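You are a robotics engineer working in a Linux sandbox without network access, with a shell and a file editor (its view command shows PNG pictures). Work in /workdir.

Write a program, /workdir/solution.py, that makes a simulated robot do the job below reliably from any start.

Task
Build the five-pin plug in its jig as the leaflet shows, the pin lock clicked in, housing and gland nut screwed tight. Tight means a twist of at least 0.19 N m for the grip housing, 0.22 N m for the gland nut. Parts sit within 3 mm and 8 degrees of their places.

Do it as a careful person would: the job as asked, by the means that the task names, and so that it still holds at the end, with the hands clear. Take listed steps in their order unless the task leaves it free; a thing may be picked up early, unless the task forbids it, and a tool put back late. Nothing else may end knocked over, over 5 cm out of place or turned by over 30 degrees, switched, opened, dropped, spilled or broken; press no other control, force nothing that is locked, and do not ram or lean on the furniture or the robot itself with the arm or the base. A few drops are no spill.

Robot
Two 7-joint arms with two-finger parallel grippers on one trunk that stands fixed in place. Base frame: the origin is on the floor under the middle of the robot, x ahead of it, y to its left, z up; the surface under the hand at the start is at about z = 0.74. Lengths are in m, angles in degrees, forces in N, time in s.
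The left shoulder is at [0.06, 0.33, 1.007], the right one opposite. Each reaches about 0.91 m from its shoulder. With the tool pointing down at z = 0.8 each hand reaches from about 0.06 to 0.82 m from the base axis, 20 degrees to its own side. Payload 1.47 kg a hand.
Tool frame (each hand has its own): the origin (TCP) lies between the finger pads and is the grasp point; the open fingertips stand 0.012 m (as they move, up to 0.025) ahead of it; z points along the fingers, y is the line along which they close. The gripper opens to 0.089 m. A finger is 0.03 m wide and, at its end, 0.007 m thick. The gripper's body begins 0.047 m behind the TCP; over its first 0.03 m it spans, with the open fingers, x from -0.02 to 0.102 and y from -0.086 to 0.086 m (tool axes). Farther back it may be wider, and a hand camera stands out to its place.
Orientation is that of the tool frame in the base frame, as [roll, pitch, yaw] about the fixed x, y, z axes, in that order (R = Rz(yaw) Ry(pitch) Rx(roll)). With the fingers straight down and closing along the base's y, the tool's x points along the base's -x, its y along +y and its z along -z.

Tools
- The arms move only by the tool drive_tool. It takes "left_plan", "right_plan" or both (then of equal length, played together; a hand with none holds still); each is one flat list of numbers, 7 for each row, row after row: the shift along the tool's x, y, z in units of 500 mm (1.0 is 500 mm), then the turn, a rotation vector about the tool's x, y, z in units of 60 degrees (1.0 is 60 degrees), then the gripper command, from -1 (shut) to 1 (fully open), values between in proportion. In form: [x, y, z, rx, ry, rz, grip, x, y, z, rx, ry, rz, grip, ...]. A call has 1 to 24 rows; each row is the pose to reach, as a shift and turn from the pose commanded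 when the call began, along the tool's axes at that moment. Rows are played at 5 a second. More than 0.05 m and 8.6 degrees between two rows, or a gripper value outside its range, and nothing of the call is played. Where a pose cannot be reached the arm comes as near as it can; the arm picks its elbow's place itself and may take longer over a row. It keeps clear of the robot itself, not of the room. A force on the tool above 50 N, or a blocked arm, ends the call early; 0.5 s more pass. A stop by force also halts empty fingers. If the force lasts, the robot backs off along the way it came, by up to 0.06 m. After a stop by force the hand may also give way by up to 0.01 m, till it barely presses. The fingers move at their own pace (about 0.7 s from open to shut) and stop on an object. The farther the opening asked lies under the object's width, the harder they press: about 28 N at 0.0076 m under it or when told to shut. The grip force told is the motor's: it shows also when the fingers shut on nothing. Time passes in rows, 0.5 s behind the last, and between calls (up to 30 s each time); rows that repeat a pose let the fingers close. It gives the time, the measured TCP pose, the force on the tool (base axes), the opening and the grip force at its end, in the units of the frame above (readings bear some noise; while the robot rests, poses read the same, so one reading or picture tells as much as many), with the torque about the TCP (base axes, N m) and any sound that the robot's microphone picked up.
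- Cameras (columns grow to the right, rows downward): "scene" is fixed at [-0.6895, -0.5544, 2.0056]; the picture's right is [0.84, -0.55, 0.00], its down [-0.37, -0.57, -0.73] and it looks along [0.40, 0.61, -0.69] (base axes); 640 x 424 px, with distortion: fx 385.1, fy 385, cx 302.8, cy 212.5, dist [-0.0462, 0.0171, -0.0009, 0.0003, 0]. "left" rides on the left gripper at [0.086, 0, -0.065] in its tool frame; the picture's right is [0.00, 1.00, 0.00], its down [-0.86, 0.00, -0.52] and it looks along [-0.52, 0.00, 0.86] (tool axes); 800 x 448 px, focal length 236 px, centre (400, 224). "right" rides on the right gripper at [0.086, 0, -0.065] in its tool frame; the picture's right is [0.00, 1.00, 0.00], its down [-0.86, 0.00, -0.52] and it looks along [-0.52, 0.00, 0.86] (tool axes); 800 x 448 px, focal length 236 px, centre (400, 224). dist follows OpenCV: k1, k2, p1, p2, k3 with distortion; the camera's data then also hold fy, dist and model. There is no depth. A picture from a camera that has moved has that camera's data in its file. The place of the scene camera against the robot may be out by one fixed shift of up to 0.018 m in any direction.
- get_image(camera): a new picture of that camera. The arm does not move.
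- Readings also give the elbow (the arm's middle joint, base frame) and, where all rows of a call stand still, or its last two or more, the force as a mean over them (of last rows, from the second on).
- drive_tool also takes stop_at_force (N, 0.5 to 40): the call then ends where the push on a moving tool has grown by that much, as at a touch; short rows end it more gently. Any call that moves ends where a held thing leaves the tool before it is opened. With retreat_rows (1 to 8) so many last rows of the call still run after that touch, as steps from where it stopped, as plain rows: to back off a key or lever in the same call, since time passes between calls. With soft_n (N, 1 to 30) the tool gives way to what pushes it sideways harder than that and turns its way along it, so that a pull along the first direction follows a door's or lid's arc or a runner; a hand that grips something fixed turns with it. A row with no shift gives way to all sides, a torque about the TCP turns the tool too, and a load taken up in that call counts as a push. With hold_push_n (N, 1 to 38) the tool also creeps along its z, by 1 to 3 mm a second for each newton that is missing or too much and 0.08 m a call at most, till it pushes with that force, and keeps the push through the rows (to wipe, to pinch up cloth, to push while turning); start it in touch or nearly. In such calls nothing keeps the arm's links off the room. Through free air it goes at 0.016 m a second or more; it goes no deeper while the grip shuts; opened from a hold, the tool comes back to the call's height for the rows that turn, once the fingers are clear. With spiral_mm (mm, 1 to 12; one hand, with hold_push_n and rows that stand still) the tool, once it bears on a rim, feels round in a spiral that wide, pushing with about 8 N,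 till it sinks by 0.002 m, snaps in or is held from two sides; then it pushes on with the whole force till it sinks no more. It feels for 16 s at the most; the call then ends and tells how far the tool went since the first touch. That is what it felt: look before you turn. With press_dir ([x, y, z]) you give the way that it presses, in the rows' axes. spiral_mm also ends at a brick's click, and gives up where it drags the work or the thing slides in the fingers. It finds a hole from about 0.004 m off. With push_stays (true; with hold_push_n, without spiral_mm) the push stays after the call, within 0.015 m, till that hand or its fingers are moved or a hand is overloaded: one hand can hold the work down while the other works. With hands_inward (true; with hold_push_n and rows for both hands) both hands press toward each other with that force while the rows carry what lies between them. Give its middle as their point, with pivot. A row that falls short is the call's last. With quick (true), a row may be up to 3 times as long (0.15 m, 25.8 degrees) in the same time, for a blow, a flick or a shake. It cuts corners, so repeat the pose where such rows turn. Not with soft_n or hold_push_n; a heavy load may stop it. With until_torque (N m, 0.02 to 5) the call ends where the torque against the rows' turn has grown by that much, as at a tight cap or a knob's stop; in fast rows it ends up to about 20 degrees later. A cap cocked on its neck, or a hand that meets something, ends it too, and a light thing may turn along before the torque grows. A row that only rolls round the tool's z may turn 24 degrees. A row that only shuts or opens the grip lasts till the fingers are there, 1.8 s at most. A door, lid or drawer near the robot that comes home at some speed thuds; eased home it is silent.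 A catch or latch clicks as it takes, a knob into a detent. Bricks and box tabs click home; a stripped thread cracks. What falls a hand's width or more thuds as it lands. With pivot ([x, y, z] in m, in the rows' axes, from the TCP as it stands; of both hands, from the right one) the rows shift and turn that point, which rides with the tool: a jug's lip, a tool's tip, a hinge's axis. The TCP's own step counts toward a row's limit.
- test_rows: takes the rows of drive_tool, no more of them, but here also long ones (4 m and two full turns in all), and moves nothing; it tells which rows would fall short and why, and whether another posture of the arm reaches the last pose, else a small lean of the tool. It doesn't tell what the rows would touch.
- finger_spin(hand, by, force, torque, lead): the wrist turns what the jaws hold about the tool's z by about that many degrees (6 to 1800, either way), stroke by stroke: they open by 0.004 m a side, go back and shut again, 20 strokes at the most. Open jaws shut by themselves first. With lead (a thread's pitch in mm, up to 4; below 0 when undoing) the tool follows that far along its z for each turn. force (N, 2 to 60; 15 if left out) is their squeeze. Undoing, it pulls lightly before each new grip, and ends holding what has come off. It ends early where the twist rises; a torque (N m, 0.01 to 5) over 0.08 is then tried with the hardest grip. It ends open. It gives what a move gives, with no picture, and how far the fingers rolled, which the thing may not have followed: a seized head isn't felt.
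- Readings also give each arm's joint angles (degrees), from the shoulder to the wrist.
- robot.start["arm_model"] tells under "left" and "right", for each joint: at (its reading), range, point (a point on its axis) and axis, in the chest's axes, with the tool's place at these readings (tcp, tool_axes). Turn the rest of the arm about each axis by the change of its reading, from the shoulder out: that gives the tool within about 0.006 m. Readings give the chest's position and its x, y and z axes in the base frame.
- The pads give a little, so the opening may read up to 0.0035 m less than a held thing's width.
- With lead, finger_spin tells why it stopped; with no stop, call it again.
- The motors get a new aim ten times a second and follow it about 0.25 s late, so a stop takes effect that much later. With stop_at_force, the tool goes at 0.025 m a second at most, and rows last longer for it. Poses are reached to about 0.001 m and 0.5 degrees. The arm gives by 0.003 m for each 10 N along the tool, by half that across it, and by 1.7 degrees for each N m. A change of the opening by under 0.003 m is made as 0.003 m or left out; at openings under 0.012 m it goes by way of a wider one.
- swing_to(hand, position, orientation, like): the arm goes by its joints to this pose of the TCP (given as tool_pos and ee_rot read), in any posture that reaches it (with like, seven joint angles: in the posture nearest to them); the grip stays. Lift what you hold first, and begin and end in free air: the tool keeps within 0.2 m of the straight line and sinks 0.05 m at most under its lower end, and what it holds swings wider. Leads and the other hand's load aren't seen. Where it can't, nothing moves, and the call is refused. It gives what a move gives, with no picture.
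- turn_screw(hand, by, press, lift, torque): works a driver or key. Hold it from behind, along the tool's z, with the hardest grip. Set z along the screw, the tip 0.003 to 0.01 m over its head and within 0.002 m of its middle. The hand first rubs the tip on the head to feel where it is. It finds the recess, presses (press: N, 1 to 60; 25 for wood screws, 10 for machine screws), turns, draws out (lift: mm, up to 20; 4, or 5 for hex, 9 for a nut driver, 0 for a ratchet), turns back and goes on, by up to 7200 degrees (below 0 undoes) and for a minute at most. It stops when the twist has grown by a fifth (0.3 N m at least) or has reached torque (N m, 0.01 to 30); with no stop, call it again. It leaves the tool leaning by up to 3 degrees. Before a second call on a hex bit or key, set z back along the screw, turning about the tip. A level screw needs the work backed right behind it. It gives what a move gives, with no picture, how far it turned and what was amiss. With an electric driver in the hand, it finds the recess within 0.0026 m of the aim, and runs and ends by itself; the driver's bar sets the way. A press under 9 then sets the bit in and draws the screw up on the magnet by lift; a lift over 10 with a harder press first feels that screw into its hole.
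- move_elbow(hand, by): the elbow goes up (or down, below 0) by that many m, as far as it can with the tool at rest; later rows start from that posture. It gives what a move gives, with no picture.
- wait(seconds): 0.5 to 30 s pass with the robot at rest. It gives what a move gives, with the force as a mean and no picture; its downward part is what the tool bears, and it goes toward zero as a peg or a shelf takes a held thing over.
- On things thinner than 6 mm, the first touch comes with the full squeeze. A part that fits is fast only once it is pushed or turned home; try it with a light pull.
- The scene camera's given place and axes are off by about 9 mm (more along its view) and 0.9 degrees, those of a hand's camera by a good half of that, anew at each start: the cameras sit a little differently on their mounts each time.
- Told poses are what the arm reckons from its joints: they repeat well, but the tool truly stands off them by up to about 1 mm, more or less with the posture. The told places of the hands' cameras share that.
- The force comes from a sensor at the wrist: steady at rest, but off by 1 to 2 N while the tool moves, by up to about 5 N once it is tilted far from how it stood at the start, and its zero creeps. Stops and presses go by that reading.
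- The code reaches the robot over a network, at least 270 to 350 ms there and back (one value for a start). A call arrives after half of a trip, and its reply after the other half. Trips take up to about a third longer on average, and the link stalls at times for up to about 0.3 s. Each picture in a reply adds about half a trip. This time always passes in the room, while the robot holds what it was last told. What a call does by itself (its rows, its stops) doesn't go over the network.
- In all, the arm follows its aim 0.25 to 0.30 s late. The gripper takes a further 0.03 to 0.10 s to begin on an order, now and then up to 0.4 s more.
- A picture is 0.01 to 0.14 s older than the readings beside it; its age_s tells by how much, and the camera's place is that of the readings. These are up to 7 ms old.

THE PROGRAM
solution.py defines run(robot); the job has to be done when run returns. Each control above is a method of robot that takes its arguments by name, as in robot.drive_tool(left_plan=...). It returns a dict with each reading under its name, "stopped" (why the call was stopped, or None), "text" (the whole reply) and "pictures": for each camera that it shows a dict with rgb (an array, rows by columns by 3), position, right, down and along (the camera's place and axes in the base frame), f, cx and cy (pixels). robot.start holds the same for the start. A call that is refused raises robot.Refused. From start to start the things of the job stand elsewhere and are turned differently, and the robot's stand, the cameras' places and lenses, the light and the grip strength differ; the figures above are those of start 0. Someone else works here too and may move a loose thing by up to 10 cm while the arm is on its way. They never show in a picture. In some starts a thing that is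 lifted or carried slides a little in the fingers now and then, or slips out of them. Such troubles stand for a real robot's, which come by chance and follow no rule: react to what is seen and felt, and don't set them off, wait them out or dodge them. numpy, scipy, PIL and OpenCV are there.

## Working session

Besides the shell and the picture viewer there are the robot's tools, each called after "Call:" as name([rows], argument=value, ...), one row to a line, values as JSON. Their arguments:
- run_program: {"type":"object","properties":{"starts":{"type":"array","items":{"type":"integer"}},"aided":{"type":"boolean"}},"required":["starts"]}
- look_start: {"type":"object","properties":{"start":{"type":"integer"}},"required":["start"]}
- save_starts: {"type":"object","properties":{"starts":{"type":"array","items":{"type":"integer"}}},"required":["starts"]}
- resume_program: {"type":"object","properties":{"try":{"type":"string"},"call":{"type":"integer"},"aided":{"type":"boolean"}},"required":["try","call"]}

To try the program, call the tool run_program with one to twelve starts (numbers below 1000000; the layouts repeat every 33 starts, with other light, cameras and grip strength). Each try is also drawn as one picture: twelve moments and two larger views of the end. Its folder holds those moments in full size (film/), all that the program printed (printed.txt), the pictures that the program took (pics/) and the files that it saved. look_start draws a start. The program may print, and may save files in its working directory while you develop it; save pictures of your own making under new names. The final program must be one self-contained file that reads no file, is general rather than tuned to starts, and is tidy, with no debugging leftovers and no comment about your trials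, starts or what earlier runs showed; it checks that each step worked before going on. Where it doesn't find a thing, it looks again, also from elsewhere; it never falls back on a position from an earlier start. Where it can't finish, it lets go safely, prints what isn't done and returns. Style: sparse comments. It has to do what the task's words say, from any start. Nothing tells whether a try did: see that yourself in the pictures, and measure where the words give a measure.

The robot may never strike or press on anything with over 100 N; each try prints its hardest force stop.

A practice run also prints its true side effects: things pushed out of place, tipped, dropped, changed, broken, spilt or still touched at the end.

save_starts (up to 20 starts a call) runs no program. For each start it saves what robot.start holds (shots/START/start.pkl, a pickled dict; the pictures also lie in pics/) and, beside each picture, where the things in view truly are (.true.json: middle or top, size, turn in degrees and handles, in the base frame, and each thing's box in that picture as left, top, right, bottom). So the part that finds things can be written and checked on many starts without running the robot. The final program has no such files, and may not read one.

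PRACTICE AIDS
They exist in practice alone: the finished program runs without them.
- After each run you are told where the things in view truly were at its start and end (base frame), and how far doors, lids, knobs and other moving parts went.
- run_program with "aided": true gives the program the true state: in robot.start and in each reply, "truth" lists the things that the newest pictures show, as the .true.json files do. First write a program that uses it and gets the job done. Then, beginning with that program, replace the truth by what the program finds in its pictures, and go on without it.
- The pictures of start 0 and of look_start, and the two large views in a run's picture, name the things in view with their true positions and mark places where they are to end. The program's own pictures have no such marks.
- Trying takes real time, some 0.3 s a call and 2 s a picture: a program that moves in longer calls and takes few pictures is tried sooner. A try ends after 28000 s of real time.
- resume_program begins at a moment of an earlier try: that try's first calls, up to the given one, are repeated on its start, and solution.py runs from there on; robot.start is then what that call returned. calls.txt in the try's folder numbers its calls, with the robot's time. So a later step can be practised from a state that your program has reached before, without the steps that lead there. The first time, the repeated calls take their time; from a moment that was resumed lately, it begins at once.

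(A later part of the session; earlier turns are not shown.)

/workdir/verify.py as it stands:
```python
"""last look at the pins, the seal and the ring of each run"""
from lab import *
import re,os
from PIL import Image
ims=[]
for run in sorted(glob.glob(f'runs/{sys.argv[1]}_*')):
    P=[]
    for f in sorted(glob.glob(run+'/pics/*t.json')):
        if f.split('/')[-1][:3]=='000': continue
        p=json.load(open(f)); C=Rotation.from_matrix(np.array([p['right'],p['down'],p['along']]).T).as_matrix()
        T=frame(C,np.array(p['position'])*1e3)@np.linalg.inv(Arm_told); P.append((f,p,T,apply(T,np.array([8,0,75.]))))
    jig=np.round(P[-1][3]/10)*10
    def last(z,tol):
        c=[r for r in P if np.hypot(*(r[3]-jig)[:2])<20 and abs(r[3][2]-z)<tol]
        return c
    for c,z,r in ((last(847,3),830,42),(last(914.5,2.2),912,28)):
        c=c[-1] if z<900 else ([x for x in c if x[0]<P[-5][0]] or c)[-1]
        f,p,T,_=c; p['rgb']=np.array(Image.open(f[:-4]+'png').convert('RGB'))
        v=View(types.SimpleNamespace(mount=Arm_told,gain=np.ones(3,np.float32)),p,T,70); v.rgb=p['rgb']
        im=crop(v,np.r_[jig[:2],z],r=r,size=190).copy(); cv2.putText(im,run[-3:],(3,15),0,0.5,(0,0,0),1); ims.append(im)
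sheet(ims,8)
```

Call:
run_program(starts=[222,223,224,225,226,227,228,229,230,231,232,233])

```text
start 222: the program ran to its end; ended at 919 s after 392 calls; force stops 0; side effects: none; picture: runs/060_start222/film.png
truly, at the start (base frame, m): front shell middle [0.672, 0.441, 0.774], turned -5.0 degrees; brass pin middle [0.75, 0.32, 0.783], turned -90.0 degrees; brass pin middle [0.75, 0.29, 0.783], turned -90.0 degrees; green-banded earth pin middle [0.75, 0.26, 0.785], turned -90.0 degrees; brass pin middle [0.75, 0.23, 0.783], turned -90.0 degrees; brass pin middle [0.75, 0.2, 0.783], turned -90.0 degrees; cord seal middle [0.684, -0.157, 0.75], turned 44.0 degrees; clamp ring middle [0.787, -0.155, 0.747], turned -114.0 degrees; pin lock middle [0.563, -0.094, 0.76], turned 134.0 degrees; grip housing middle [0.779, -0.053, 0.766], turned -108.0 degrees; gland nut middle [0.508, 0.025, 0.756], turned -88.0 degrees
truly, at the end (base frame, m): front shell middle [0.678, 0.05, 0.786], turned -91.0 degrees; cord seal middle [0.68, 0.05, 0.908], turned 58.0 degrees; grip housing middle [0.68, 0.05, 0.855], turned 91.0 degrees; gland nut middle [0.68, 0.05, 0.909], turned -95.0 degrees; scrap tray middle [0.69, -0.63, 0.755], turned -90.0 degrees

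start 223: the program ran to its end; ended at 914 s after 399 calls; force stops 0; side effects: none; picture: runs/060_start223/film.png
truly, at the start (base frame, m): front shell middle [0.541, 0.32, 0.774], turned -150.0 degrees; brass pin middle [0.7, 0.32, 0.783], turned -90.0 degrees; brass pin middle [0.7, 0.29, 0.783], turned -90.0 degrees; green-banded earth pin middle [0.7, 0.26, 0.785], turned -90.0 degrees; brass pin middle [0.7, 0.23, 0.783], turned -90.0 degrees; brass pin middle [0.7, 0.2, 0.783], turned -90.0 degrees; cord seal middle [0.397, -0.154, 0.75], turned -35.0 degrees; clamp ring middle [0.556, -0.169, 0.747], turned 56.0 degrees; pin lock middle [0.536, -0.07, 0.76], turned -123.0 degrees; grip housing middle [0.739, -0.021, 0.766], turned 132.0 degrees; gland nut middle [0.743, -0.173, 0.756], turned 15.0 degrees
truly, at the end (base frame, m): front shell middle [0.628, 0.05, 0.786], turned -90.0 degrees; cord seal middle [0.63, 0.049, 0.908], turned -7.0 degrees; grip housing middle [0.63, 0.05, 0.855], turned -114.0 degrees; gland nut middle [0.63, 0.05, 0.909], turned 1.0 degrees; scrap tray middle [0.64, -0.63, 0.755], turned -90.0 degrees

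start 224: the program ran to its end; ended at 943 s after 393 calls; force stops 0; side effects: none; picture: runs/060_start224/film.png
truly, at the start (base frame, m): front shell middle [0.484, 0.064, 0.774], turned -99.0 degrees; brass pin middle [0.7, 0.22, 0.783], turned -90.0 degrees; brass pin middle [0.7, 0.19, 0.783], turned -90.0 degrees; green-banded earth pin middle [0.7, 0.16, 0.785], turned -90.0 degrees; brass pin middle [0.7, 0.13, 0.783], turned -90.0 degrees; brass pin middle [0.7, 0.1, 0.783], turned -90.0 degrees; cord seal middle [0.721, -0.242, 0.75], turned 131.0 degrees; clamp ring middle [0.448, -0.139, 0.747], turned 175.0 degrees; pin lock middle [0.572, -0.245, 0.76], turned -83.0 degrees; grip housing middle [0.706, -0.406, 0.766], turned -161.0 degrees; gland nut middle [0.73, -0.066, 0.756], turned -169.0 degrees
truly, at the end (base frame, m): front shell middle [0.628, -0.05, 0.786], turned -89.0 degrees; brass pin middle [0.625, -0.036, 0.797], turned -102.0 degrees; brass pin middle [0.642, -0.041, 0.797], turned -51.0 degrees; green-banded earth pin middle [0.615, -0.05, 0.794], turned -42.0 degrees; brass pin middle [0.642, -0.059, 0.797], turned -119.0 degrees; brass pin middle [0.626, -0.064, 0.797], turned -50.0 degrees; clamp ring middle [0.63, -0.05, 0.914], turned 174.0 degrees; pin lock middle [0.63, -0.05, 0.833], turned -90.0 degrees; grip housing middle [0.63, -0.05, 0.855], turned 51.0 degrees; gland nut middle [0.63, -0.05, 0.909], turned 176.0 degrees; two-way adapter middle [0.568, 0.821, 0.749], turned 10.0 degrees; scrap tray middle [0.64, -0.73, 0.755], turned -90.0 degrees

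start 225: the program ran to its end; ended at 948 s after 439 calls; force stops 0; side effects: none; picture: runs/060_start225/film.png
truly, at the start (base frame, m): front shell middle [0.744, 0.468, 0.774], turned -151.0 degrees; brass pin middle [0.7, 0.37, 0.783], turned -90.0 degrees; brass pin middle [0.7, 0.34, 0.783], turned -90.0 degrees; green-banded earth pin middle [0.7, 0.31, 0.785], turned -90.0 degrees; brass pin middle [0.7, 0.28, 0.783], turned -90.0 degrees; brass pin middle [0.7, 0.25, 0.783], turned -90.0 degrees; cord seal middle [0.74, -0.18, 0.75], turned -5.0 degrees; clamp ring middle [0.748, 0.027, 0.747], turned 29.0 degrees; pin lock middle [0.751, 0.125, 0.76], turned 15.0 degrees; grip housing middle [0.631, -0.11, 0.766], turned 132.0 degrees; gland nut middle [0.492, -0.199, 0.756], turned 157.0 degrees
truly, at the end (base frame, m): front shell middle [0.628, 0.1, 0.786], turned -89.0 degrees; cord seal middle [0.63, 0.1, 0.908], turned 16.0 degrees; grip housing middle [0.63, 0.1, 0.855], turned -50.0 degrees; gland nut middle [0.63, 0.1, 0.909], turned 164.0 degrees; scrap tray middle [0.64, -0.58, 0.755], turned -90.0 degrees

start 226: the program ran to its end; ended at 1020 s after 421 calls; force stops 0; side effects: none; picture: runs/060_start226/film.png
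truly, at the start (base frame, m): front shell middle [0.854, 0.293, 0.774], turned 58.0 degrees; brass pin middle [0.75, 0.27, 0.783], turned -90.0 degrees; brass pin middle [0.75, 0.24, 0.783], turned -90.0 degrees; green-banded earth pin middle [0.75, 0.21, 0.785], turned -90.0 degrees; brass pin middle [0.75, 0.18, 0.783], turned -90.0 degrees; brass pin middle [0.75, 0.15, 0.783], turned -90.0 degrees; cord seal middle [0.58, 0.012, 0.75], turned 17.0 degrees; clamp ring middle [0.763, -0.1, 0.747], turned -63.0 degrees; pin lock middle [0.703, -0.215, 0.76], turned -172.0 degrees; grip housing middle [0.479, -0.288, 0.766], turned 47.0 degrees; gland nut middle [0.572, 0.075, 0.756], turned -131.0 degrees
truly, at the end (base frame, m): front shell middle [0.678, 0.0, 0.786], turned -89.0 degrees; cord seal middle [0.68, 0.0, 0.908], turned 40.0 degrees; clamp ring middle [0.68, 0.001, 0.914], turned -20.0 degrees; grip housing middle [0.68, 0.0, 0.855], turned -88.0 degrees; gland nut middle [0.68, 0.0, 0.909], turned -133.0 degrees

start 227: the program ran to its end; ended at 1022 s after 415 calls; force stops 0; side effects: none; picture: runs/060_start227/film.png
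truly, at the start (base frame, m): front shell middle [0.627, 0.245, 0.774], turned -59.0 degrees; brass pin middle [0.7, 0.22, 0.783], turned -90.0 degrees; brass pin middle [0.7, 0.19, 0.783], turned -90.0 degrees; green-banded earth pin middle [0.7, 0.16, 0.785], turned -90.0 degrees; brass pin middle [0.7, 0.13, 0.783], turned -90.0 degrees; brass pin middle [0.7, 0.1, 0.783], turned -90.0 degrees; cord seal middle [0.759, -0.247, 0.75], turned -173.0 degrees; clamp ring middle [0.649, -0.285, 0.747], turned 75.0 degrees; pin lock middle [0.735, -0.157, 0.76], turned 100.0 degrees; grip housing middle [0.726, -0.458, 0.766], turned -4.0 degrees; gland nut middle [0.612, -0.418, 0.756], turned 75.0 degrees; two-way adapter middle [0.568, 0.821, 0.749], turned 10.0 degrees; brown mailer right inner wall middle [0.483, 0.956, 0.741], turned to 0.0 degrees (shut 90.0, open 0.0); brown mailer right wall top middle [0.483, 0.99, 0.741], turned to 0.0 degrees (shut 90.0, open 0.0)
truly, at the end (base frame, m): front shell middle [0.628, -0.05, 0.786], turned -90.0 degrees; brass pin middle [0.625, -0.036, 0.797], turned -98.0 degrees; brass pin middle [0.642, -0.041, 0.797], turned -51.0 degrees; green-banded earth pin middle [0.614, -0.05, 0.794], turned -45.0 degrees; brass pin middle [0.642, -0.059, 0.797], turned -118.0 degrees; brass pin middle [0.625, -0.064, 0.797], turned -92.0 degrees; clamp ring middle [0.63, -0.051, 0.914], turned 94.0 degrees; pin lock middle [0.63, -0.05, 0.833], turned -89.0 degrees; grip housing middle [0.63, -0.05, 0.855], turned 44.0 degrees; gland nut middle [0.63, -0.05, 0.909], turned 79.0 degrees; two-way adapter middle [0.568, 0.821, 0.749], turned 10.0 degrees; scrap tray middle [0.64, -0.73, 0.755], turned -90.0 degrees
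truly, parts that move: brown mailer right inner wall turns from 90 (shut) to 0 (open) degrees: 0 at the start, 0 to 0 on the way, 0 at the end; brown mailer right wall top turns from 90 (shut) to 0 (open) degrees: 0 at the start, 0 to 0 on the way, 0 at the end

start 228: the program ran to its end; ended at 1002 s after 409 calls; force stops 0; side effects: none; picture: runs/060_start228/film.png
truly, at the start (base frame, m): front shell middle [0.588, 0.203, 0.774], turned -91.0 degrees; brass pin middle [0.75, 0.22, 0.783], turned -90.0 degrees; brass pin middle [0.75, 0.19, 0.783], turned -90.0 degrees; green-banded earth pin middle [0.75, 0.16, 0.785], turned -90.0 degrees; brass pin middle [0.75, 0.13, 0.783], turned -90.0 degrees; brass pin middle [0.75, 0.1, 0.783], turned -90.0 degrees; cord seal middle [0.576, -0.059, 0.75], turned 82.0 degrees; clamp ring middle [0.725, -0.189, 0.747], turned 33.0 degrees; pin lock middle [0.72, -0.277, 0.76], turned -176.0 degrees; grip housing middle [0.793, -0.077, 0.766], turned 98.0 degrees; gland nut middle [0.713, -0.347, 0.756], turned -101.0 degrees; two-way adapter middle [0.618, 0.821, 0.749], turned 10.0 degrees; brown mailer right inner wall middle [0.533, 0.956, 0.741], turned to 0.0 degrees (shut 90.0, open 0.0); brown mailer right wall top middle [0.533, 0.99, 0.741], turned to 0.0 degrees (shut 90.0, open 0.0)
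truly, at the end (base frame, m): front shell middle [0.678, -0.05, 0.786], turned -89.0 degrees; brass pin middle [0.675, -0.035, 0.797], turned -96.0 degrees; green-banded earth pin middle [0.664, -0.05, 0.794], turned -41.0 degrees; brass pin middle [0.692, -0.058, 0.797], turned -119.0 degrees; brass pin middle [0.675, -0.064, 0.797], turned -74.0 degrees; cord seal middle [0.679, -0.049, 0.908], turned 79.0 degrees; pin lock middle [0.68, -0.05, 0.833], turned -89.0 degrees; grip housing middle [0.68, -0.05, 0.855], turned -160.0 degrees; gland nut middle [0.68, -0.05, 0.909], turned -97.0 degrees
truly, parts that move: brown mailer right inner wall turns from 90 (shut) to 0 (open) degrees: 0 at the start, 0 to 0 on the way, 0 at the end; brown mailer right wall top turns from 90 (shut) to 0 (open) degrees: 0 at the start, 0 to 0 on the way, 0 at the end

start 229: the program ran to its end; ended at 973 s after 398 calls; force stops 0; side effects: none; picture: runs/060_start229/film.png
truly, at the start (base frame, m): front shell middle [0.646, -0.113, 0.774], turned -116.0 degrees; brass pin middle [0.7, 0.27, 0.783], turned -90.0 degrees; brass pin middle [0.7, 0.24, 0.783], turned -90.0 degrees; green-banded earth pin middle [0.7, 0.21, 0.785], turned -90.0 degrees; brass pin middle [0.7, 0.18, 0.783], turned -90.0 degrees; brass pin middle [0.7, 0.15, 0.783], turned -90.0 degrees; cord seal middle [0.604, -0.278, 0.75], turned 122.0 degrees; clamp ring middle [0.509, 0.039, 0.747], turned -26.0 degrees; pin lock middle [0.421, 0.142, 0.76], turned 31.0 degrees; grip housing middle [0.677, -0.357, 0.766], turned 160.0 degrees; gland nut middle [0.74, -0.012, 0.756], turned 97.0 degrees; two-way adapter middle [0.568, 0.871, 0.749], turned 10.0 degrees
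truly, at the end (base frame, m): front shell middle [0.628, -0.001, 0.786], turned -90.0 degrees; brass pin middle [0.625, 0.014, 0.797], turned -88.0 degrees; brass pin middle [0.642, 0.008, 0.797], turned -84.0 degrees; green-banded earth pin middle [0.615, -0.001, 0.794], turned -43.0 degrees; brass pin middle [0.642, -0.009, 0.797], turned -96.0 degrees; brass pin middle [0.625, -0.015, 0.797], turned -52.0 degrees; cord seal middle [0.63, 0.0, 0.908], turned 120.0 degrees; clamp ring middle [0.63, 0.0, 0.914], turned -37.0 degrees; grip housing middle [0.63, -0.001, 0.855], turned -74.0 degrees; gland nut middle [0.63, -0.001, 0.909], turned 82.0 degrees; scrap tray middle [0.64, -0.68, 0.755], turned -90.0 degrees

start 230: the program ran to its end; ended at 953 s after 401 calls; force stops 0; side effects: none; picture: runs/060_start230/film.png
truly, at the start (base frame, m): front shell middle [0.531, -0.13, 0.774], turned -132.0 degrees; brass pin middle [0.7, 0.17, 0.783], turned -90.0 degrees; brass pin middle [0.7, 0.14, 0.783], turned -90.0 degrees; green-banded earth pin middle [0.7, 0.11, 0.785], turned -90.0 degrees; brass pin middle [0.7, 0.08, 0.783], turned -90.0 degrees; brass pin middle [0.7, 0.05, 0.783], turned -90.0 degrees; cord seal middle [0.77, -0.315, 0.75], turned 61.0 degrees; clamp ring middle [0.703, -0.448, 0.747], turned 166.0 degrees; pin lock middle [0.502, -0.301, 0.76], turned 16.0 degrees; grip housing middle [0.673, -0.341, 0.766], turned 41.0 degrees; gland nut middle [0.674, -0.232, 0.756], turned -75.0 degrees; two-way adapter middle [0.568, 0.771, 0.749], turned 10.0 degrees
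truly, at the end (base frame, m): front shell middle [0.628, -0.1, 0.786], turned -91.0 degrees; brass pin middle [0.626, -0.086, 0.797], turned -94.0 degrees; brass pin middle [0.642, -0.092, 0.797], turned -41.0 degrees; green-banded earth pin middle [0.615, -0.1, 0.794], turned -42.0 degrees; brass pin middle [0.642, -0.109, 0.797], turned -120.0 degrees; brass pin middle [0.626, -0.115, 0.797], turned -49.0 degrees; pin lock middle [0.63, -0.1, 0.833], turned -90.0 degrees; grip housing middle [0.63, -0.1, 0.855], turned -88.0 degrees; gland nut middle [0.63, -0.1, 0.909], turned -85.0 degrees; two-way adapter middle [0.568, 0.771, 0.749], turned 10.0 degrees

start 231: the program ran to its end; ended at 899 s after 392 calls; force stops 0; side effects: none; picture: runs/060_start231/film.png
truly, at the start (base frame, m): front shell middle [0.486, 0.105, 0.774], turned -165.0 degrees; brass pin middle [0.7, 0.37, 0.783], turned -90.0 degrees; brass pin middle [0.7, 0.34, 0.783], turned -90.0 degrees; green-banded earth pin middle [0.7, 0.31, 0.785], turned -90.0 degrees; brass pin middle [0.7, 0.28, 0.783], turned -90.0 degrees; brass pin middle [0.7, 0.25, 0.783], turned -90.0 degrees; cord seal middle [0.571, -0.288, 0.75], turned -40.0 degrees; clamp ring middle [0.811, -0.118, 0.747], turned -174.0 degrees; pin lock middle [0.758, -0.209, 0.76], turned -27.0 degrees; grip housing middle [0.496, -0.2, 0.766], turned -85.0 degrees; gland nut middle [0.626, -0.13, 0.756], turned -93.0 degrees
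truly, at the end (base frame, m): front shell middle [0.628, 0.1, 0.786], turned -91.0 degrees; cord seal middle [0.631, 0.1, 0.908], turned 61.0 degrees; grip housing middle [0.63, 0.1, 0.855], turned 93.0 degrees; gland nut middle [0.63, 0.1, 0.909], turned -96.0 degrees; scrap tray middle [0.64, -0.58, 0.755], turned -90.0 degrees

start 232: the program ran to its end; ended at 991 s after 403 calls; force stops 0; side effects: none; picture: runs/060_start232/film.png
truly, at the start (base frame, m): front shell middle [0.734, 0.049, 0.774], turned 21.0 degrees; brass pin middle [0.7, 0.27, 0.783], turned -90.0 degrees; brass pin middle [0.7, 0.24, 0.783], turned -90.0 degrees; green-banded earth pin middle [0.7, 0.21, 0.785], turned -90.0 degrees; brass pin middle [0.7, 0.18, 0.783], turned -90.0 degrees; brass pin middle [0.7, 0.15, 0.783], turned -90.0 degrees; cord seal middle [0.759, -0.334, 0.75], turned -8.0 degrees; clamp ring middle [0.432, -0.06, 0.747], turned -161.0 degrees; pin lock middle [0.667, -0.264, 0.76], turned -149.0 degrees; grip housing middle [0.421, -0.283, 0.766], turned -163.0 degrees; gland nut middle [0.617, 0.135, 0.756], turned 125.0 degrees; two-way adapter middle [0.568, 0.871, 0.749], turned 10.0 degrees
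truly, at the end (base frame, m): front shell middle [0.628, -0.001, 0.786], turned -91.0 degrees; cord seal middle [0.63, -0.001, 0.908], turned -9.0 degrees; clamp ring middle [0.63, -0.001, 0.914], turned -160.0 degrees; grip housing middle [0.63, -0.001, 0.855], turned -157.0 degrees; gland nut middle [0.63, -0.001, 0.909], turned 105.0 degrees

start 233: the program ran to its end; ended at 954 s after 408 calls; force stops 0; side effects: none; picture: runs/060_start233/film.png
truly, at the start (base frame, m): front shell middle [0.49, 0.266, 0.774], turned 89.0 degrees; brass pin middle [0.7, 0.32, 0.783], turned -90.0 degrees; brass pin middle [0.7, 0.29, 0.783], turned -90.0 degrees; green-banded earth pin middle [0.7, 0.26, 0.785], turned -90.0 degrees; brass pin middle [0.7, 0.23, 0.783], turned -90.0 degrees; brass pin middle [0.7, 0.2, 0.783], turned -90.0 degrees; cord seal middle [0.528, 0.014, 0.75], turned 87.0 degrees; clamp ring middle [0.519, -0.122, 0.747], turned -135.0 degrees; pin lock middle [0.595, -0.211, 0.76], turned 35.0 degrees; grip housing middle [0.678, -0.062, 0.766], turned 21.0 degrees; gland nut middle [0.719, 0.08, 0.756], turned 155.0 degrees
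truly, at the end (base frame, m): front shell middle [0.628, 0.049, 0.786], turned -90.0 degrees; cord seal middle [0.63, 0.049, 0.908], turned 85.0 degrees; grip housing middle [0.63, 0.049, 0.855], turned 134.0 degrees; gland nut middle [0.63, 0.049, 0.909], turned 142.0 degrees; scrap tray middle [0.64, -0.63, 0.755], turned -90.0 degrees
```

```bash
cd /workdir && for r in runs/060_*; do echo "$r: $(cat $r/printed.txt | tr '\n' ';' | cut -c1-400)"; done; python3 verify.py 060
```

```text
runs/060_start222: 
runs/060_start223: 
runs/060_start224: 
runs/060_start225: 
runs/060_start226: 
runs/060_start227: 
runs/060_start228: 
runs/060_start229: 
runs/060_start230: 
runs/060_start231: 
runs/060_start232: 
runs/060_start233: 
```

View /workdir/v/m.png

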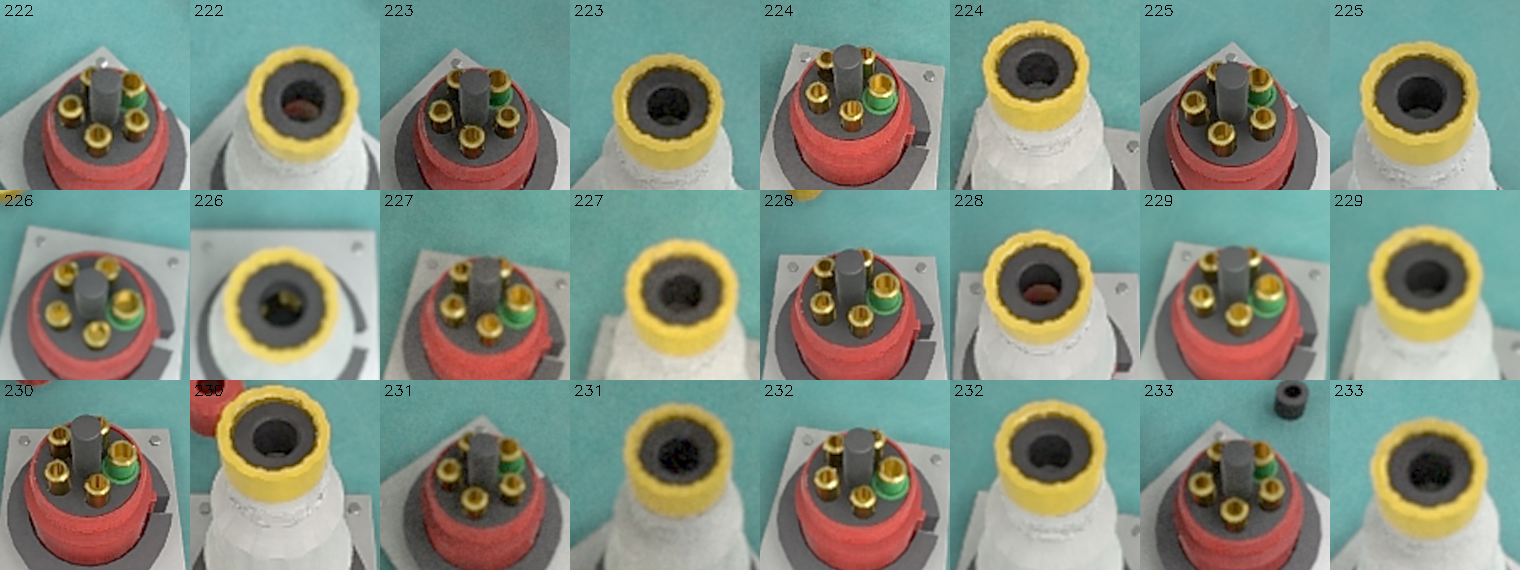

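Call:
run_program(starts=[234,235,236,237,238,239,240,241,242,243,244,245])

```text
start 234: the program ran to its end; ended at 1019 s after 425 calls; force stops 0; side effects: none; picture: runs/061_start234/film.png
truly, at the start (base frame, m): front shell middle [0.812, 0.22, 0.774], turned 19.0 degrees; brass pin middle [0.7, 0.17, 0.783], turned -90.0 degrees; brass pin middle [0.7, 0.14, 0.783], turned -90.0 degrees; green-banded earth pin middle [0.7, 0.11, 0.785], turned -90.0 degrees; brass pin middle [0.7, 0.08, 0.783], turned -90.0 degrees; brass pin middle [0.7, 0.05, 0.783], turned -90.0 degrees; cord seal middle [0.602, -0.249, 0.75], turned 71.0 degrees; clamp ring middle [0.645, -0.433, 0.747], turned -166.0 degrees; pin lock middle [0.563, -0.339, 0.76], turned -101.0 degrees; grip housing middle [0.749, -0.148, 0.766], turned 69.0 degrees; gland nut middle [0.753, -0.026, 0.756], turned -18.0 degrees; two-way adapter middle [0.568, 0.771, 0.749], turned 10.0 degrees; brown mailer right inner wall middle [0.483, 0.906, 0.741], turned to 0.0 degrees (shut 90.0, open 0.0); brown mailer right wall top middle [0.483, 0.94, 0.741], turned to 0.0 degrees (shut 90.0, open 0.0)
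truly, at the end (base frame, m): front shell middle [0.628, -0.1, 0.786], turned -89.0 degrees; brass pin middle [0.625, -0.086, 0.797], turned -105.0 degrees; brass pin middle [0.642, -0.091, 0.797], turned -43.0 degrees; green-banded earth pin middle [0.615, -0.1, 0.794], turned -42.0 degrees; brass pin middle [0.643, -0.109, 0.797], turned -115.0 degrees; brass pin middle [0.626, -0.115, 0.797], turned -41.0 degrees; cord seal middle [0.63, -0.1, 0.908], turned 83.0 degrees; pin lock middle [0.63, -0.1, 0.833], turned -90.0 degrees; grip housing middle [0.63, -0.1, 0.855], turned 87.0 degrees; gland nut middle [0.63, -0.1, 0.909], turned -31.0 degrees; two-way adapter middle [0.568, 0.771, 0.749], turned 10.0 degrees
truly, parts that move: brown mailer right inner wall turns from 90 (shut) to 0 (open) degrees: 0 at the start, 0 to 0 on the way, 0 at the end; brown mailer right wall top turns from 90 (shut) to 0 (open) degrees: 0 at the start, 0 to 0 on the way, 0 at the end

start 235: the program ran to its end; ended at 1000 s after 405 calls; force stops 0; side effects: none; picture: runs/061_start235/film.png
truly, at the start (base frame, m): front shell middle [0.791, 0.277, 0.774], turned 120.0 degrees; brass pin middle [0.7, 0.22, 0.783], turned -90.0 degrees; brass pin middle [0.7, 0.19, 0.783], turned -90.0 degrees; green-banded earth pin middle [0.7, 0.16, 0.785], turned -90.0 degrees; brass pin middle [0.7, 0.13, 0.783], turned -90.0 degrees; brass pin middle [0.7, 0.1, 0.783], turned -90.0 degrees; cord seal middle [0.709, -0.396, 0.75], turned -7.0 degrees; clamp ring middle [0.527, -0.337, 0.747], turned 72.0 degrees; pin lock middle [0.752, -0.007, 0.76], turned -54.0 degrees; grip housing middle [0.729, -0.107, 0.766], turned 115.0 degrees; gland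 nut middle [0.685, -0.333, 0.756], turned -21.0 degrees; two-way adapter middle [0.568, 0.821, 0.749], turned 10.0 degrees; brown mailer right inner wall middle [0.483, 0.956, 0.741], turned to 0.0 degrees (shut 90.0, open 0.0); brown mailer right wall top middle [0.483, 0.99, 0.741], turned to 0.0 degrees (shut 90.0, open 0.0)
truly, at the end (base frame, m): front shell middle [0.628, -0.05, 0.786], turned -88.0 degrees; brass pin middle [0.625, -0.035, 0.797], turned -82.0 degrees; green-banded earth pin middle [0.615, -0.05, 0.794], turned -39.0 degrees; brass pin middle [0.642, -0.058, 0.797], turned -115.0 degrees; brass pin middle [0.626, -0.064, 0.797], turned -76.0 degrees; cord seal middle [0.63, -0.05, 0.908], turned 41.0 degrees; pin lock middle [0.63, -0.05, 0.833], turned -90.0 degrees; grip housing middle [0.63, -0.05, 0.855], turned 169.0 degrees; gland nut middle [0.63, -0.05, 0.909], turned -15.0 degrees; two-way adapter middle [0.568, 0.821, 0.749], turned 10.0 degrees; scrap tray middle [0.64, -0.73, 0.755], turned -90.0 degrees
truly, parts that move: brown mailer right inner wall turns from 90 (shut) to 0 (open) degrees: 0 at the start, 0 to 0 on the way, 0 at the end; brown mailer right wall top turns from 90 (shut) to 0 (open) degrees: 0 at the start, 0 to 0 on the way, 0 at the end

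start 236: the program ran to its end; ended at 1240 s after 547 calls; force stops 0; side effects: none; picture: runs/061_start236/film.png
truly, at the start (base frame, m): front shell middle [0.575, 0.182, 0.774], turned -47.0 degrees; brass pin middle [0.7, 0.27, 0.783], turned -90.0 degrees; brass pin middle [0.7, 0.24, 0.783], turned -90.0 degrees; green-banded earth pin middle [0.7, 0.21, 0.785], turned -90.0 degrees; brass pin middle [0.7, 0.18, 0.783], turned -90.0 degrees; brass pin middle [0.7, 0.15, 0.783], turned -90.0 degrees; cord seal middle [0.696, 0.071, 0.75], turned 35.0 degrees; clamp ring middle [0.629, -0.324, 0.747], turned -172.0 degrees; pin lock middle [0.703, -0.109, 0.76], turned 84.0 degrees; grip housing middle [0.585, -0.141, 0.766], turned 178.0 degrees; gland nut middle [0.672, -0.218, 0.756], turned 28.0 degrees
truly, at the end (base frame, m): front shell middle [0.628, 0.0, 0.786], turned -91.0 degrees; cord seal middle [0.631, -0.001, 0.908], turned -27.0 degrees; clamp ring middle [0.631, -0.001, 0.914], turned -144.0 degrees; grip housing middle [0.63, 0.0, 0.855], turned 66.0 degrees; gland nut middle [0.63, 0.0, 0.909], turned 28.0 degrees; scrap tray middle [0.64, -0.68, 0.755], turned -90.0 degrees
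While putting in the front shell: the front shell slipped out of the fingers
While putting in the gland nut: the gland nut slipped out of the fingers

start 237: the program ran to its end; ended at 1226 s after 539 calls; force stops 0; side effects: none; picture: runs/061_start237/film.png
truly, at the start (base frame, m): front shell middle [0.782, -0.07, 0.774], turned 119.0 degrees; brass pin middle [0.75, 0.32, 0.783], turned -90.0 degrees; brass pin middle [0.75, 0.29, 0.783], turned -90.0 degrees; green-banded earth pin middle [0.75, 0.26, 0.785], turned -90.0 degrees; brass pin middle [0.75, 0.23, 0.783], turned -90.0 degrees; brass pin middle [0.75, 0.2, 0.783], turned -90.0 degrees; cord seal middle [0.657, -0.088, 0.75], turned -31.0 degrees; clamp ring middle [0.629, -0.272, 0.747], turned -99.0 degrees; pin lock middle [0.538, -0.08, 0.76], turned 100.0 degrees; grip housing middle [0.698, -0.214, 0.766], turned 95.0 degrees; gland nut middle [0.644, 0.207, 0.756], turned 85.0 degrees
truly, at the end (base frame, m): front shell middle [0.678, 0.05, 0.786], turned -89.0 degrees; cord seal middle [0.679, 0.05, 0.908], turned -85.0 degrees; grip housing middle [0.68, 0.05, 0.855], turned -85.0 degrees; gland nut middle [0.68, 0.05, 0.909], turned 62.0 degrees; scrap tray middle [0.69, -0.63, 0.755], turned -90.0 degrees
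While putting in the front shell: the front shell slipped out of the fingers
While putting in the front shell: the front shell slipped out of the fingers
While putting in the pin lock: the pin lock was not gripped

start 238: the program ran to its end; ended at 980 s after 400 calls; force stops 0; side effects: none; picture: runs/061_start238/film.png
truly, at the start (base frame, m): front shell middle [0.601, -0.158, 0.774], turned 130.0 degrees; brass pin middle [0.7, 0.27, 0.783], turned -90.0 degrees; brass pin middle [0.7, 0.24, 0.783], turned -90.0 degrees; green-banded earth pin middle [0.7, 0.21, 0.785], turned -90.0 degrees; brass pin middle [0.7, 0.18, 0.783], turned -90.0 degrees; brass pin middle [0.7, 0.15, 0.783], turned -90.0 degrees; cord seal middle [0.576, -0.407, 0.75], turned -13.0 degrees; clamp ring middle [0.756, -0.274, 0.747], turned -78.0 degrees; pin lock middle [0.538, 0.133, 0.76], turned 147.0 degrees; grip housing middle [0.733, -0.059, 0.766], turned -105.0 degrees; gland nut middle [0.752, 0.099, 0.756], turned -157.0 degrees
truly, at the end (base frame, m): front shell middle [0.628, 0.0, 0.786], turned -90.0 degrees; clamp ring middle [0.63, 0.0, 0.914], turned -46.0 degrees; grip housing middle [0.63, 0.0, 0.855], turned 88.0 degrees; gland nut middle [0.63, 0.0, 0.909], turned -108.0 degrees; scrap tray middle [0.64, -0.68, 0.755], turned -90.0 degrees

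start 239: the program ran to its end; ended at 974 s after 404 calls; force stops 0; side effects: none; picture: runs/061_start239/film.png
truly, at the start (base frame, m): front shell middle [0.48, -0.052, 0.774], turned -173.0 degrees; brass pin middle [0.7, 0.17, 0.783], turned -90.0 degrees; brass pin middle [0.7, 0.14, 0.783], turned -90.0 degrees; green-banded earth pin middle [0.7, 0.11, 0.785], turned -90.0 degrees; brass pin middle [0.7, 0.08, 0.783], turned -90.0 degrees; brass pin middle [0.7, 0.05, 0.783], turned -90.0 degrees; cord seal middle [0.659, 0.009, 0.75], turned -37.0 degrees; clamp ring middle [0.506, -0.15, 0.747], turned 162.0 degrees; pin lock middle [0.481, -0.437, 0.76], turned -173.0 degrees; grip housing middle [0.592, -0.27, 0.766], turned 111.0 degrees; gland nut middle [0.756, -0.197, 0.756], turned 36.0 degrees
truly, at the end (base frame, m): front shell middle [0.628, -0.1, 0.786], turned -89.0 degrees; brass pin middle [0.625, -0.086, 0.797], turned -102.0 degrees; brass pin middle [0.642, -0.091, 0.797], turned -42.0 degrees; green-banded earth pin middle [0.615, -0.101, 0.794], turned -42.0 degrees; brass pin middle [0.642, -0.109, 0.797], turned -118.0 degrees; brass pin middle [0.626, -0.114, 0.797], turned -42.0 degrees; cord seal middle [0.63, -0.1, 0.908], turned -37.0 degrees; clamp ring middle [0.63, -0.1, 0.914], turned 119.0 degrees; pin lock middle [0.63, -0.1, 0.833], turned -89.0 degrees; grip housing middle [0.63, -0.1, 0.855], turned -89.0 degrees; two-way adapter middle [0.568, 0.771, 0.749], turned 10.0 degrees

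start 240: the program ran to its end; ended at 1095 s after 455 calls; force stops 0; side effects: none; picture: runs/061_start240/film.png
truly, at the start (base frame, m): front shell middle [0.509, 0.094, 0.774], turned -71.0 degrees; brass pin middle [0.7, 0.22, 0.783], turned -90.0 degrees; brass pin middle [0.7, 0.19, 0.783], turned -90.0 degrees; green-banded earth pin middle [0.7, 0.16, 0.785], turned -90.0 degrees; brass pin middle [0.7, 0.13, 0.783], turned -90.0 degrees; brass pin middle [0.7, 0.1, 0.783], turned -90.0 degrees; cord seal middle [0.505, -0.403, 0.75], turned -139.0 degrees; clamp ring middle [0.549, -0.23, 0.747], turned -166.0 degrees; pin lock middle [0.719, -0.319, 0.76], turned 112.0 degrees; grip housing middle [0.675, -0.46, 0.766], turned -20.0 degrees; gland nut middle [0.75, 0.017, 0.756], turned 176.0 degrees; two-way adapter middle [0.568, 0.821, 0.749], turned 10.0 degrees; brown mailer right inner wall middle [0.483, 0.956, 0.741], turned to 0.0 degrees (shut 90.0, open 0.0); brown mailer right wall top middle [0.483, 0.99, 0.741], turned to 0.0 degrees (shut 90.0, open 0.0)
truly, at the end (base frame, m): front shell middle [0.628, -0.05, 0.786], turned -91.0 degrees; clamp ring middle [0.63, -0.051, 0.914], turned -165.0 degrees; grip housing middle [0.63, -0.05, 0.855], turned 66.0 degrees; gland nut middle [0.63, -0.05, 0.909], turned 152.0 degrees; two-way adapter middle [0.568, 0.821, 0.749], turned 10.0 degrees; scrap tray middle [0.64, -0.73, 0.755], turned -90.0 degrees
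truly, parts that move: brown mailer right inner wall turns from 90 (shut) to 0 (open) degrees: 0 at the start, 0 to 0 on the way, 0 at the end; brown mailer right wall top turns from 90 (shut) to 0 (open) degrees: 0 at the start, 0 to 0 on the way, 0 at the end
While putting in the cord seal: the cord seal was not gripped

start 241: the program ran to its end; ended at 965 s after 394 calls; force stops 0; side effects: none; picture: runs/061_start241/film.png
truly, at the start (base frame, m): front shell middle [0.499, 0.043, 0.774], turned 80.0 degrees; brass pin middle [0.7, 0.27, 0.783], turned -90.0 degrees; brass pin middle [0.7, 0.24, 0.783], turned -90.0 degrees; green-banded earth pin middle [0.7, 0.21, 0.785], turned -90.0 degrees; brass pin middle [0.7, 0.18, 0.783], turned -90.0 degrees; brass pin middle [0.7, 0.15, 0.783], turned -90.0 degrees; cord seal middle [0.734, -0.269, 0.75], turned 79.0 degrees; clamp ring middle [0.609, -0.22, 0.747], turned -92.0 degrees; pin lock middle [0.731, 0.047, 0.76], turned -5.0 degrees; grip housing middle [0.844, -0.336, 0.766], turned -164.0 degrees; gland nut middle [0.653, -0.122, 0.756], turned -3.0 degrees
truly, at the end (base frame, m): front shell middle [0.628, 0.0, 0.786], turned -91.0 degrees; brass pin middle [0.642, 0.009, 0.797], turned -90.0 degrees; green-banded earth pin middle [0.615, 0.0, 0.794], turned -45.0 degrees; brass pin middle [0.642, -0.009, 0.797], turned -73.0 degrees; brass pin middle [0.625, -0.015, 0.797], turned -52.0 degrees; pin lock middle [0.63, 0.0, 0.833], turned -90.0 degrees; grip housing middle [0.63, 0.0, 0.855], turned 79.0 degrees; gland nut middle [0.63, 0.0, 0.909], turned -41.0 degrees; scrap tray middle [0.64, -0.68, 0.755], turned -90.0 degrees

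start 242: the program ran to its end; ended at 1141 s after 479 calls; force stops 0; side effects: none; picture: runs/061_start242/film.png
truly, at the start (base frame, m): front shell middle [0.749, 0.092, 0.774], turned -2.0 degrees; brass pin middle [0.7, 0.27, 0.783], turned -90.0 degrees; brass pin middle [0.7, 0.24, 0.783], turned -90.0 degrees; green-banded earth pin middle [0.7, 0.21, 0.785], turned -90.0 degrees; brass pin middle [0.7, 0.18, 0.783], turned -90.0 degrees; brass pin middle [0.7, 0.15, 0.783], turned -90.0 degrees; cord seal middle [0.748, -0.23, 0.75], turned 52.0 degrees; clamp ring middle [0.521, -0.118, 0.747], turned -132.0 degrees; pin lock middle [0.418, -0.138, 0.76], turned -118.0 degrees; grip housing middle [0.636, -0.214, 0.766], turned -146.0 degrees; gland nut middle [0.763, -0.145, 0.756], turned 133.0 degrees; two-way adapter middle [0.568, 0.871, 0.749], turned 10.0 degrees
truly, at the end (base frame, m): front shell middle [0.628, 0.0, 0.786], turned -91.0 degrees; cord seal middle [0.63, -0.001, 0.908], turned 45.0 degrees; clamp ring middle [0.63, -0.001, 0.914], turned -131.0 degrees; grip housing middle [0.63, 0.0, 0.855], turned 125.0 degrees; gland nut middle [0.63, 0.0, 0.909], turned 103.0 degrees; scrap tray middle [0.64, -0.68, 0.755], turned -90.0 degrees
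While putting in the grip housing: the grip housing slipped out of the fingers

start 243: the program ran to its end; ended at 1071 s after 425 calls; force stops 0; side effects: none; picture: runs/061_start243/film.png
truly, at the start (base frame, m): front shell middle [0.533, 0.228, 0.774], turned -144.0 degrees; brass pin middle [0.7, 0.27, 0.783], turned -90.0 degrees; brass pin middle [0.7, 0.24, 0.783], turned -90.0 degrees; green-banded earth pin middle [0.7, 0.21, 0.785], turned -90.0 degrees; brass pin middle [0.7, 0.18, 0.783], turned -90.0 degrees; brass pin middle [0.7, 0.15, 0.783], turned -90.0 degrees; cord seal middle [0.543, -0.248, 0.75], turned -62.0 degrees; clamp ring middle [0.583, -0.386, 0.747], turned -119.0 degrees; pin lock middle [0.47, -0.195, 0.76], turned 18.0 degrees; grip housing middle [0.698, -0.324, 0.766], turned 23.0 degrees; gland nut middle [0.56, -0.132, 0.756], turned -116.0 degrees
truly, at the end (base frame, m): front shell middle [0.628, 0.0, 0.786], turned -89.0 degrees; brass pin middle [0.643, -0.008, 0.797], turned -90.0 degrees; cord seal middle [0.63, 0.001, 0.908], turned -60.0 degrees; pin lock middle [0.63, 0.0, 0.833], turned -87.0 degrees; grip housing middle [0.63, 0.0, 0.855], turned 77.0 degrees; gland nut middle [0.63, 0.0, 0.909], turned -136.0 degrees

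start 244: the program ran to its end; ended at 1136 s after 461 calls; force stops 0; side effects: none; picture: runs/061_start244/film.png
truly, at the start (base frame, m): front shell middle [0.471, -0.012, 0.774], turned -32.0 degrees; brass pin middle [0.7, 0.22, 0.783], turned -90.0 degrees; brass pin middle [0.7, 0.19, 0.783], turned -90.0 degrees; green-banded earth pin middle [0.7, 0.16, 0.785], turned -90.0 degrees; brass pin middle [0.7, 0.13, 0.783], turned -90.0 degrees; brass pin middle [0.7, 0.1, 0.783], turned -90.0 degrees; cord seal middle [0.769, 0.053, 0.75], turned 55.0 degrees; clamp ring middle [0.741, -0.425, 0.747], turned -77.0 degrees; pin lock middle [0.586, 0.156, 0.76], turned 162.0 degrees; grip housing middle [0.738, -0.277, 0.766], turned 3.0 degrees; gland nut middle [0.594, -0.227, 0.756], turned -28.0 degrees
truly, at the end (base frame, m): front shell middle [0.628, -0.05, 0.786], turned -89.0 degrees; cord seal middle [0.63, -0.05, 0.908], turned 44.0 degrees; pin lock middle [0.63, -0.05, 0.833], turned -90.0 degrees; grip housing middle [0.63, -0.05, 0.855], turned 66.0 degrees; gland nut middle [0.63, -0.05, 0.909], turned -35.0 degrees; two-way adapter middle [0.568, 0.821, 0.749], turned 10.0 degrees; scrap tray middle [0.64, -0.73, 0.755], turned -90.0 degrees
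While finding the things: the left camera could not be calibrated on the jig

start 245: the program ran to its end; ended at 1003 s after 447 calls; force stops 0; side effects: none; picture: runs/061_start245/film.png
truly, at the start (base frame, m): front shell middle [0.811, 0.292, 0.774], turned 47.0 degrees; brass pin middle [0.7, 0.27, 0.783], turned -90.0 degrees; brass pin middle [0.7, 0.24, 0.783], turned -90.0 degrees; green-banded earth pin middle [0.7, 0.21, 0.785], turned -90.0 degrees; brass pin middle [0.7, 0.18, 0.783], turned -90.0 degrees; brass pin middle [0.7, 0.15, 0.783], turned -90.0 degrees; cord seal middle [0.613, -0.273, 0.75], turned -94.0 degrees; clamp ring middle [0.755, -0.301, 0.747], turned -172.0 degrees; pin lock middle [0.485, -0.082, 0.76], turned -64.0 degrees; grip housing middle [0.739, -0.169, 0.766], turned 108.0 degrees; gland nut middle [0.591, -0.209, 0.756], turned -18.0 degrees; scrap tray middle [0.64, -0.68, 0.755], turned -90.0 degrees; wheel guard middle [0.63, -0.94, 0.864], turned -90.0 degrees; new wheel middle [0.63, -0.94, 0.801], turned -90.0 degrees
truly, at the end (base frame, m): front shell middle [0.628, 0.0, 0.786], turned -90.0 degrees; brass pin middle [0.625, 0.014, 0.797], turned -74.0 degrees; brass pin middle [0.642, 0.009, 0.797], turned -46.0 degrees; green-banded earth pin middle [0.615, 0.0, 0.794], turned -40.0 degrees; brass pin middle [0.642, -0.009, 0.797], turned -91.0 degrees; brass pin middle [0.626, -0.014, 0.797], turned -51.0 degrees; pin lock middle [0.63, 0.0, 0.833], turned -90.0 degrees; grip housing middle [0.63, 0.0, 0.855], turned -91.0 degrees; gland nut middle [0.63, 0.0, 0.909], turned -26.0 degrees; scrap tray middle [0.64, -0.68, 0.755], turned -90.0 degrees
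```

```bash
cd /workdir && python3 verify.py 061 && cp v/m.png v/m061.png && ls runs/061_start239/ runs/061_start239/film && tail -12 runs/061_start239/calls.txt | cut -c1-200
```

```text
runs/061_start239/:
calls.txt
film
film.png
pics
printed.txt
solution.py

runs/061_start239/film:
00_0s.png
01_38s.png
02_77s.png
03_106s.png
04_152s.png
05_216s.png
06_314s.png
07_440s.png
08_606s.png
09_738s.png
10_866s.png
11_974s.png
393 866.2 s drive_tool
394 867.3 s drive_tool
395 869.8 s drive_tool
396 921.5 s finger_spin
397 958.6 s finger_spin
398 959.7 s drive_tool
399 961.2 s drive_tool
400 963.6 s drive_tool
401 964.0 s get_image
402 969.0 s drive_tool
403 969.4 s get_image
404 974.1 s drive_tool
```

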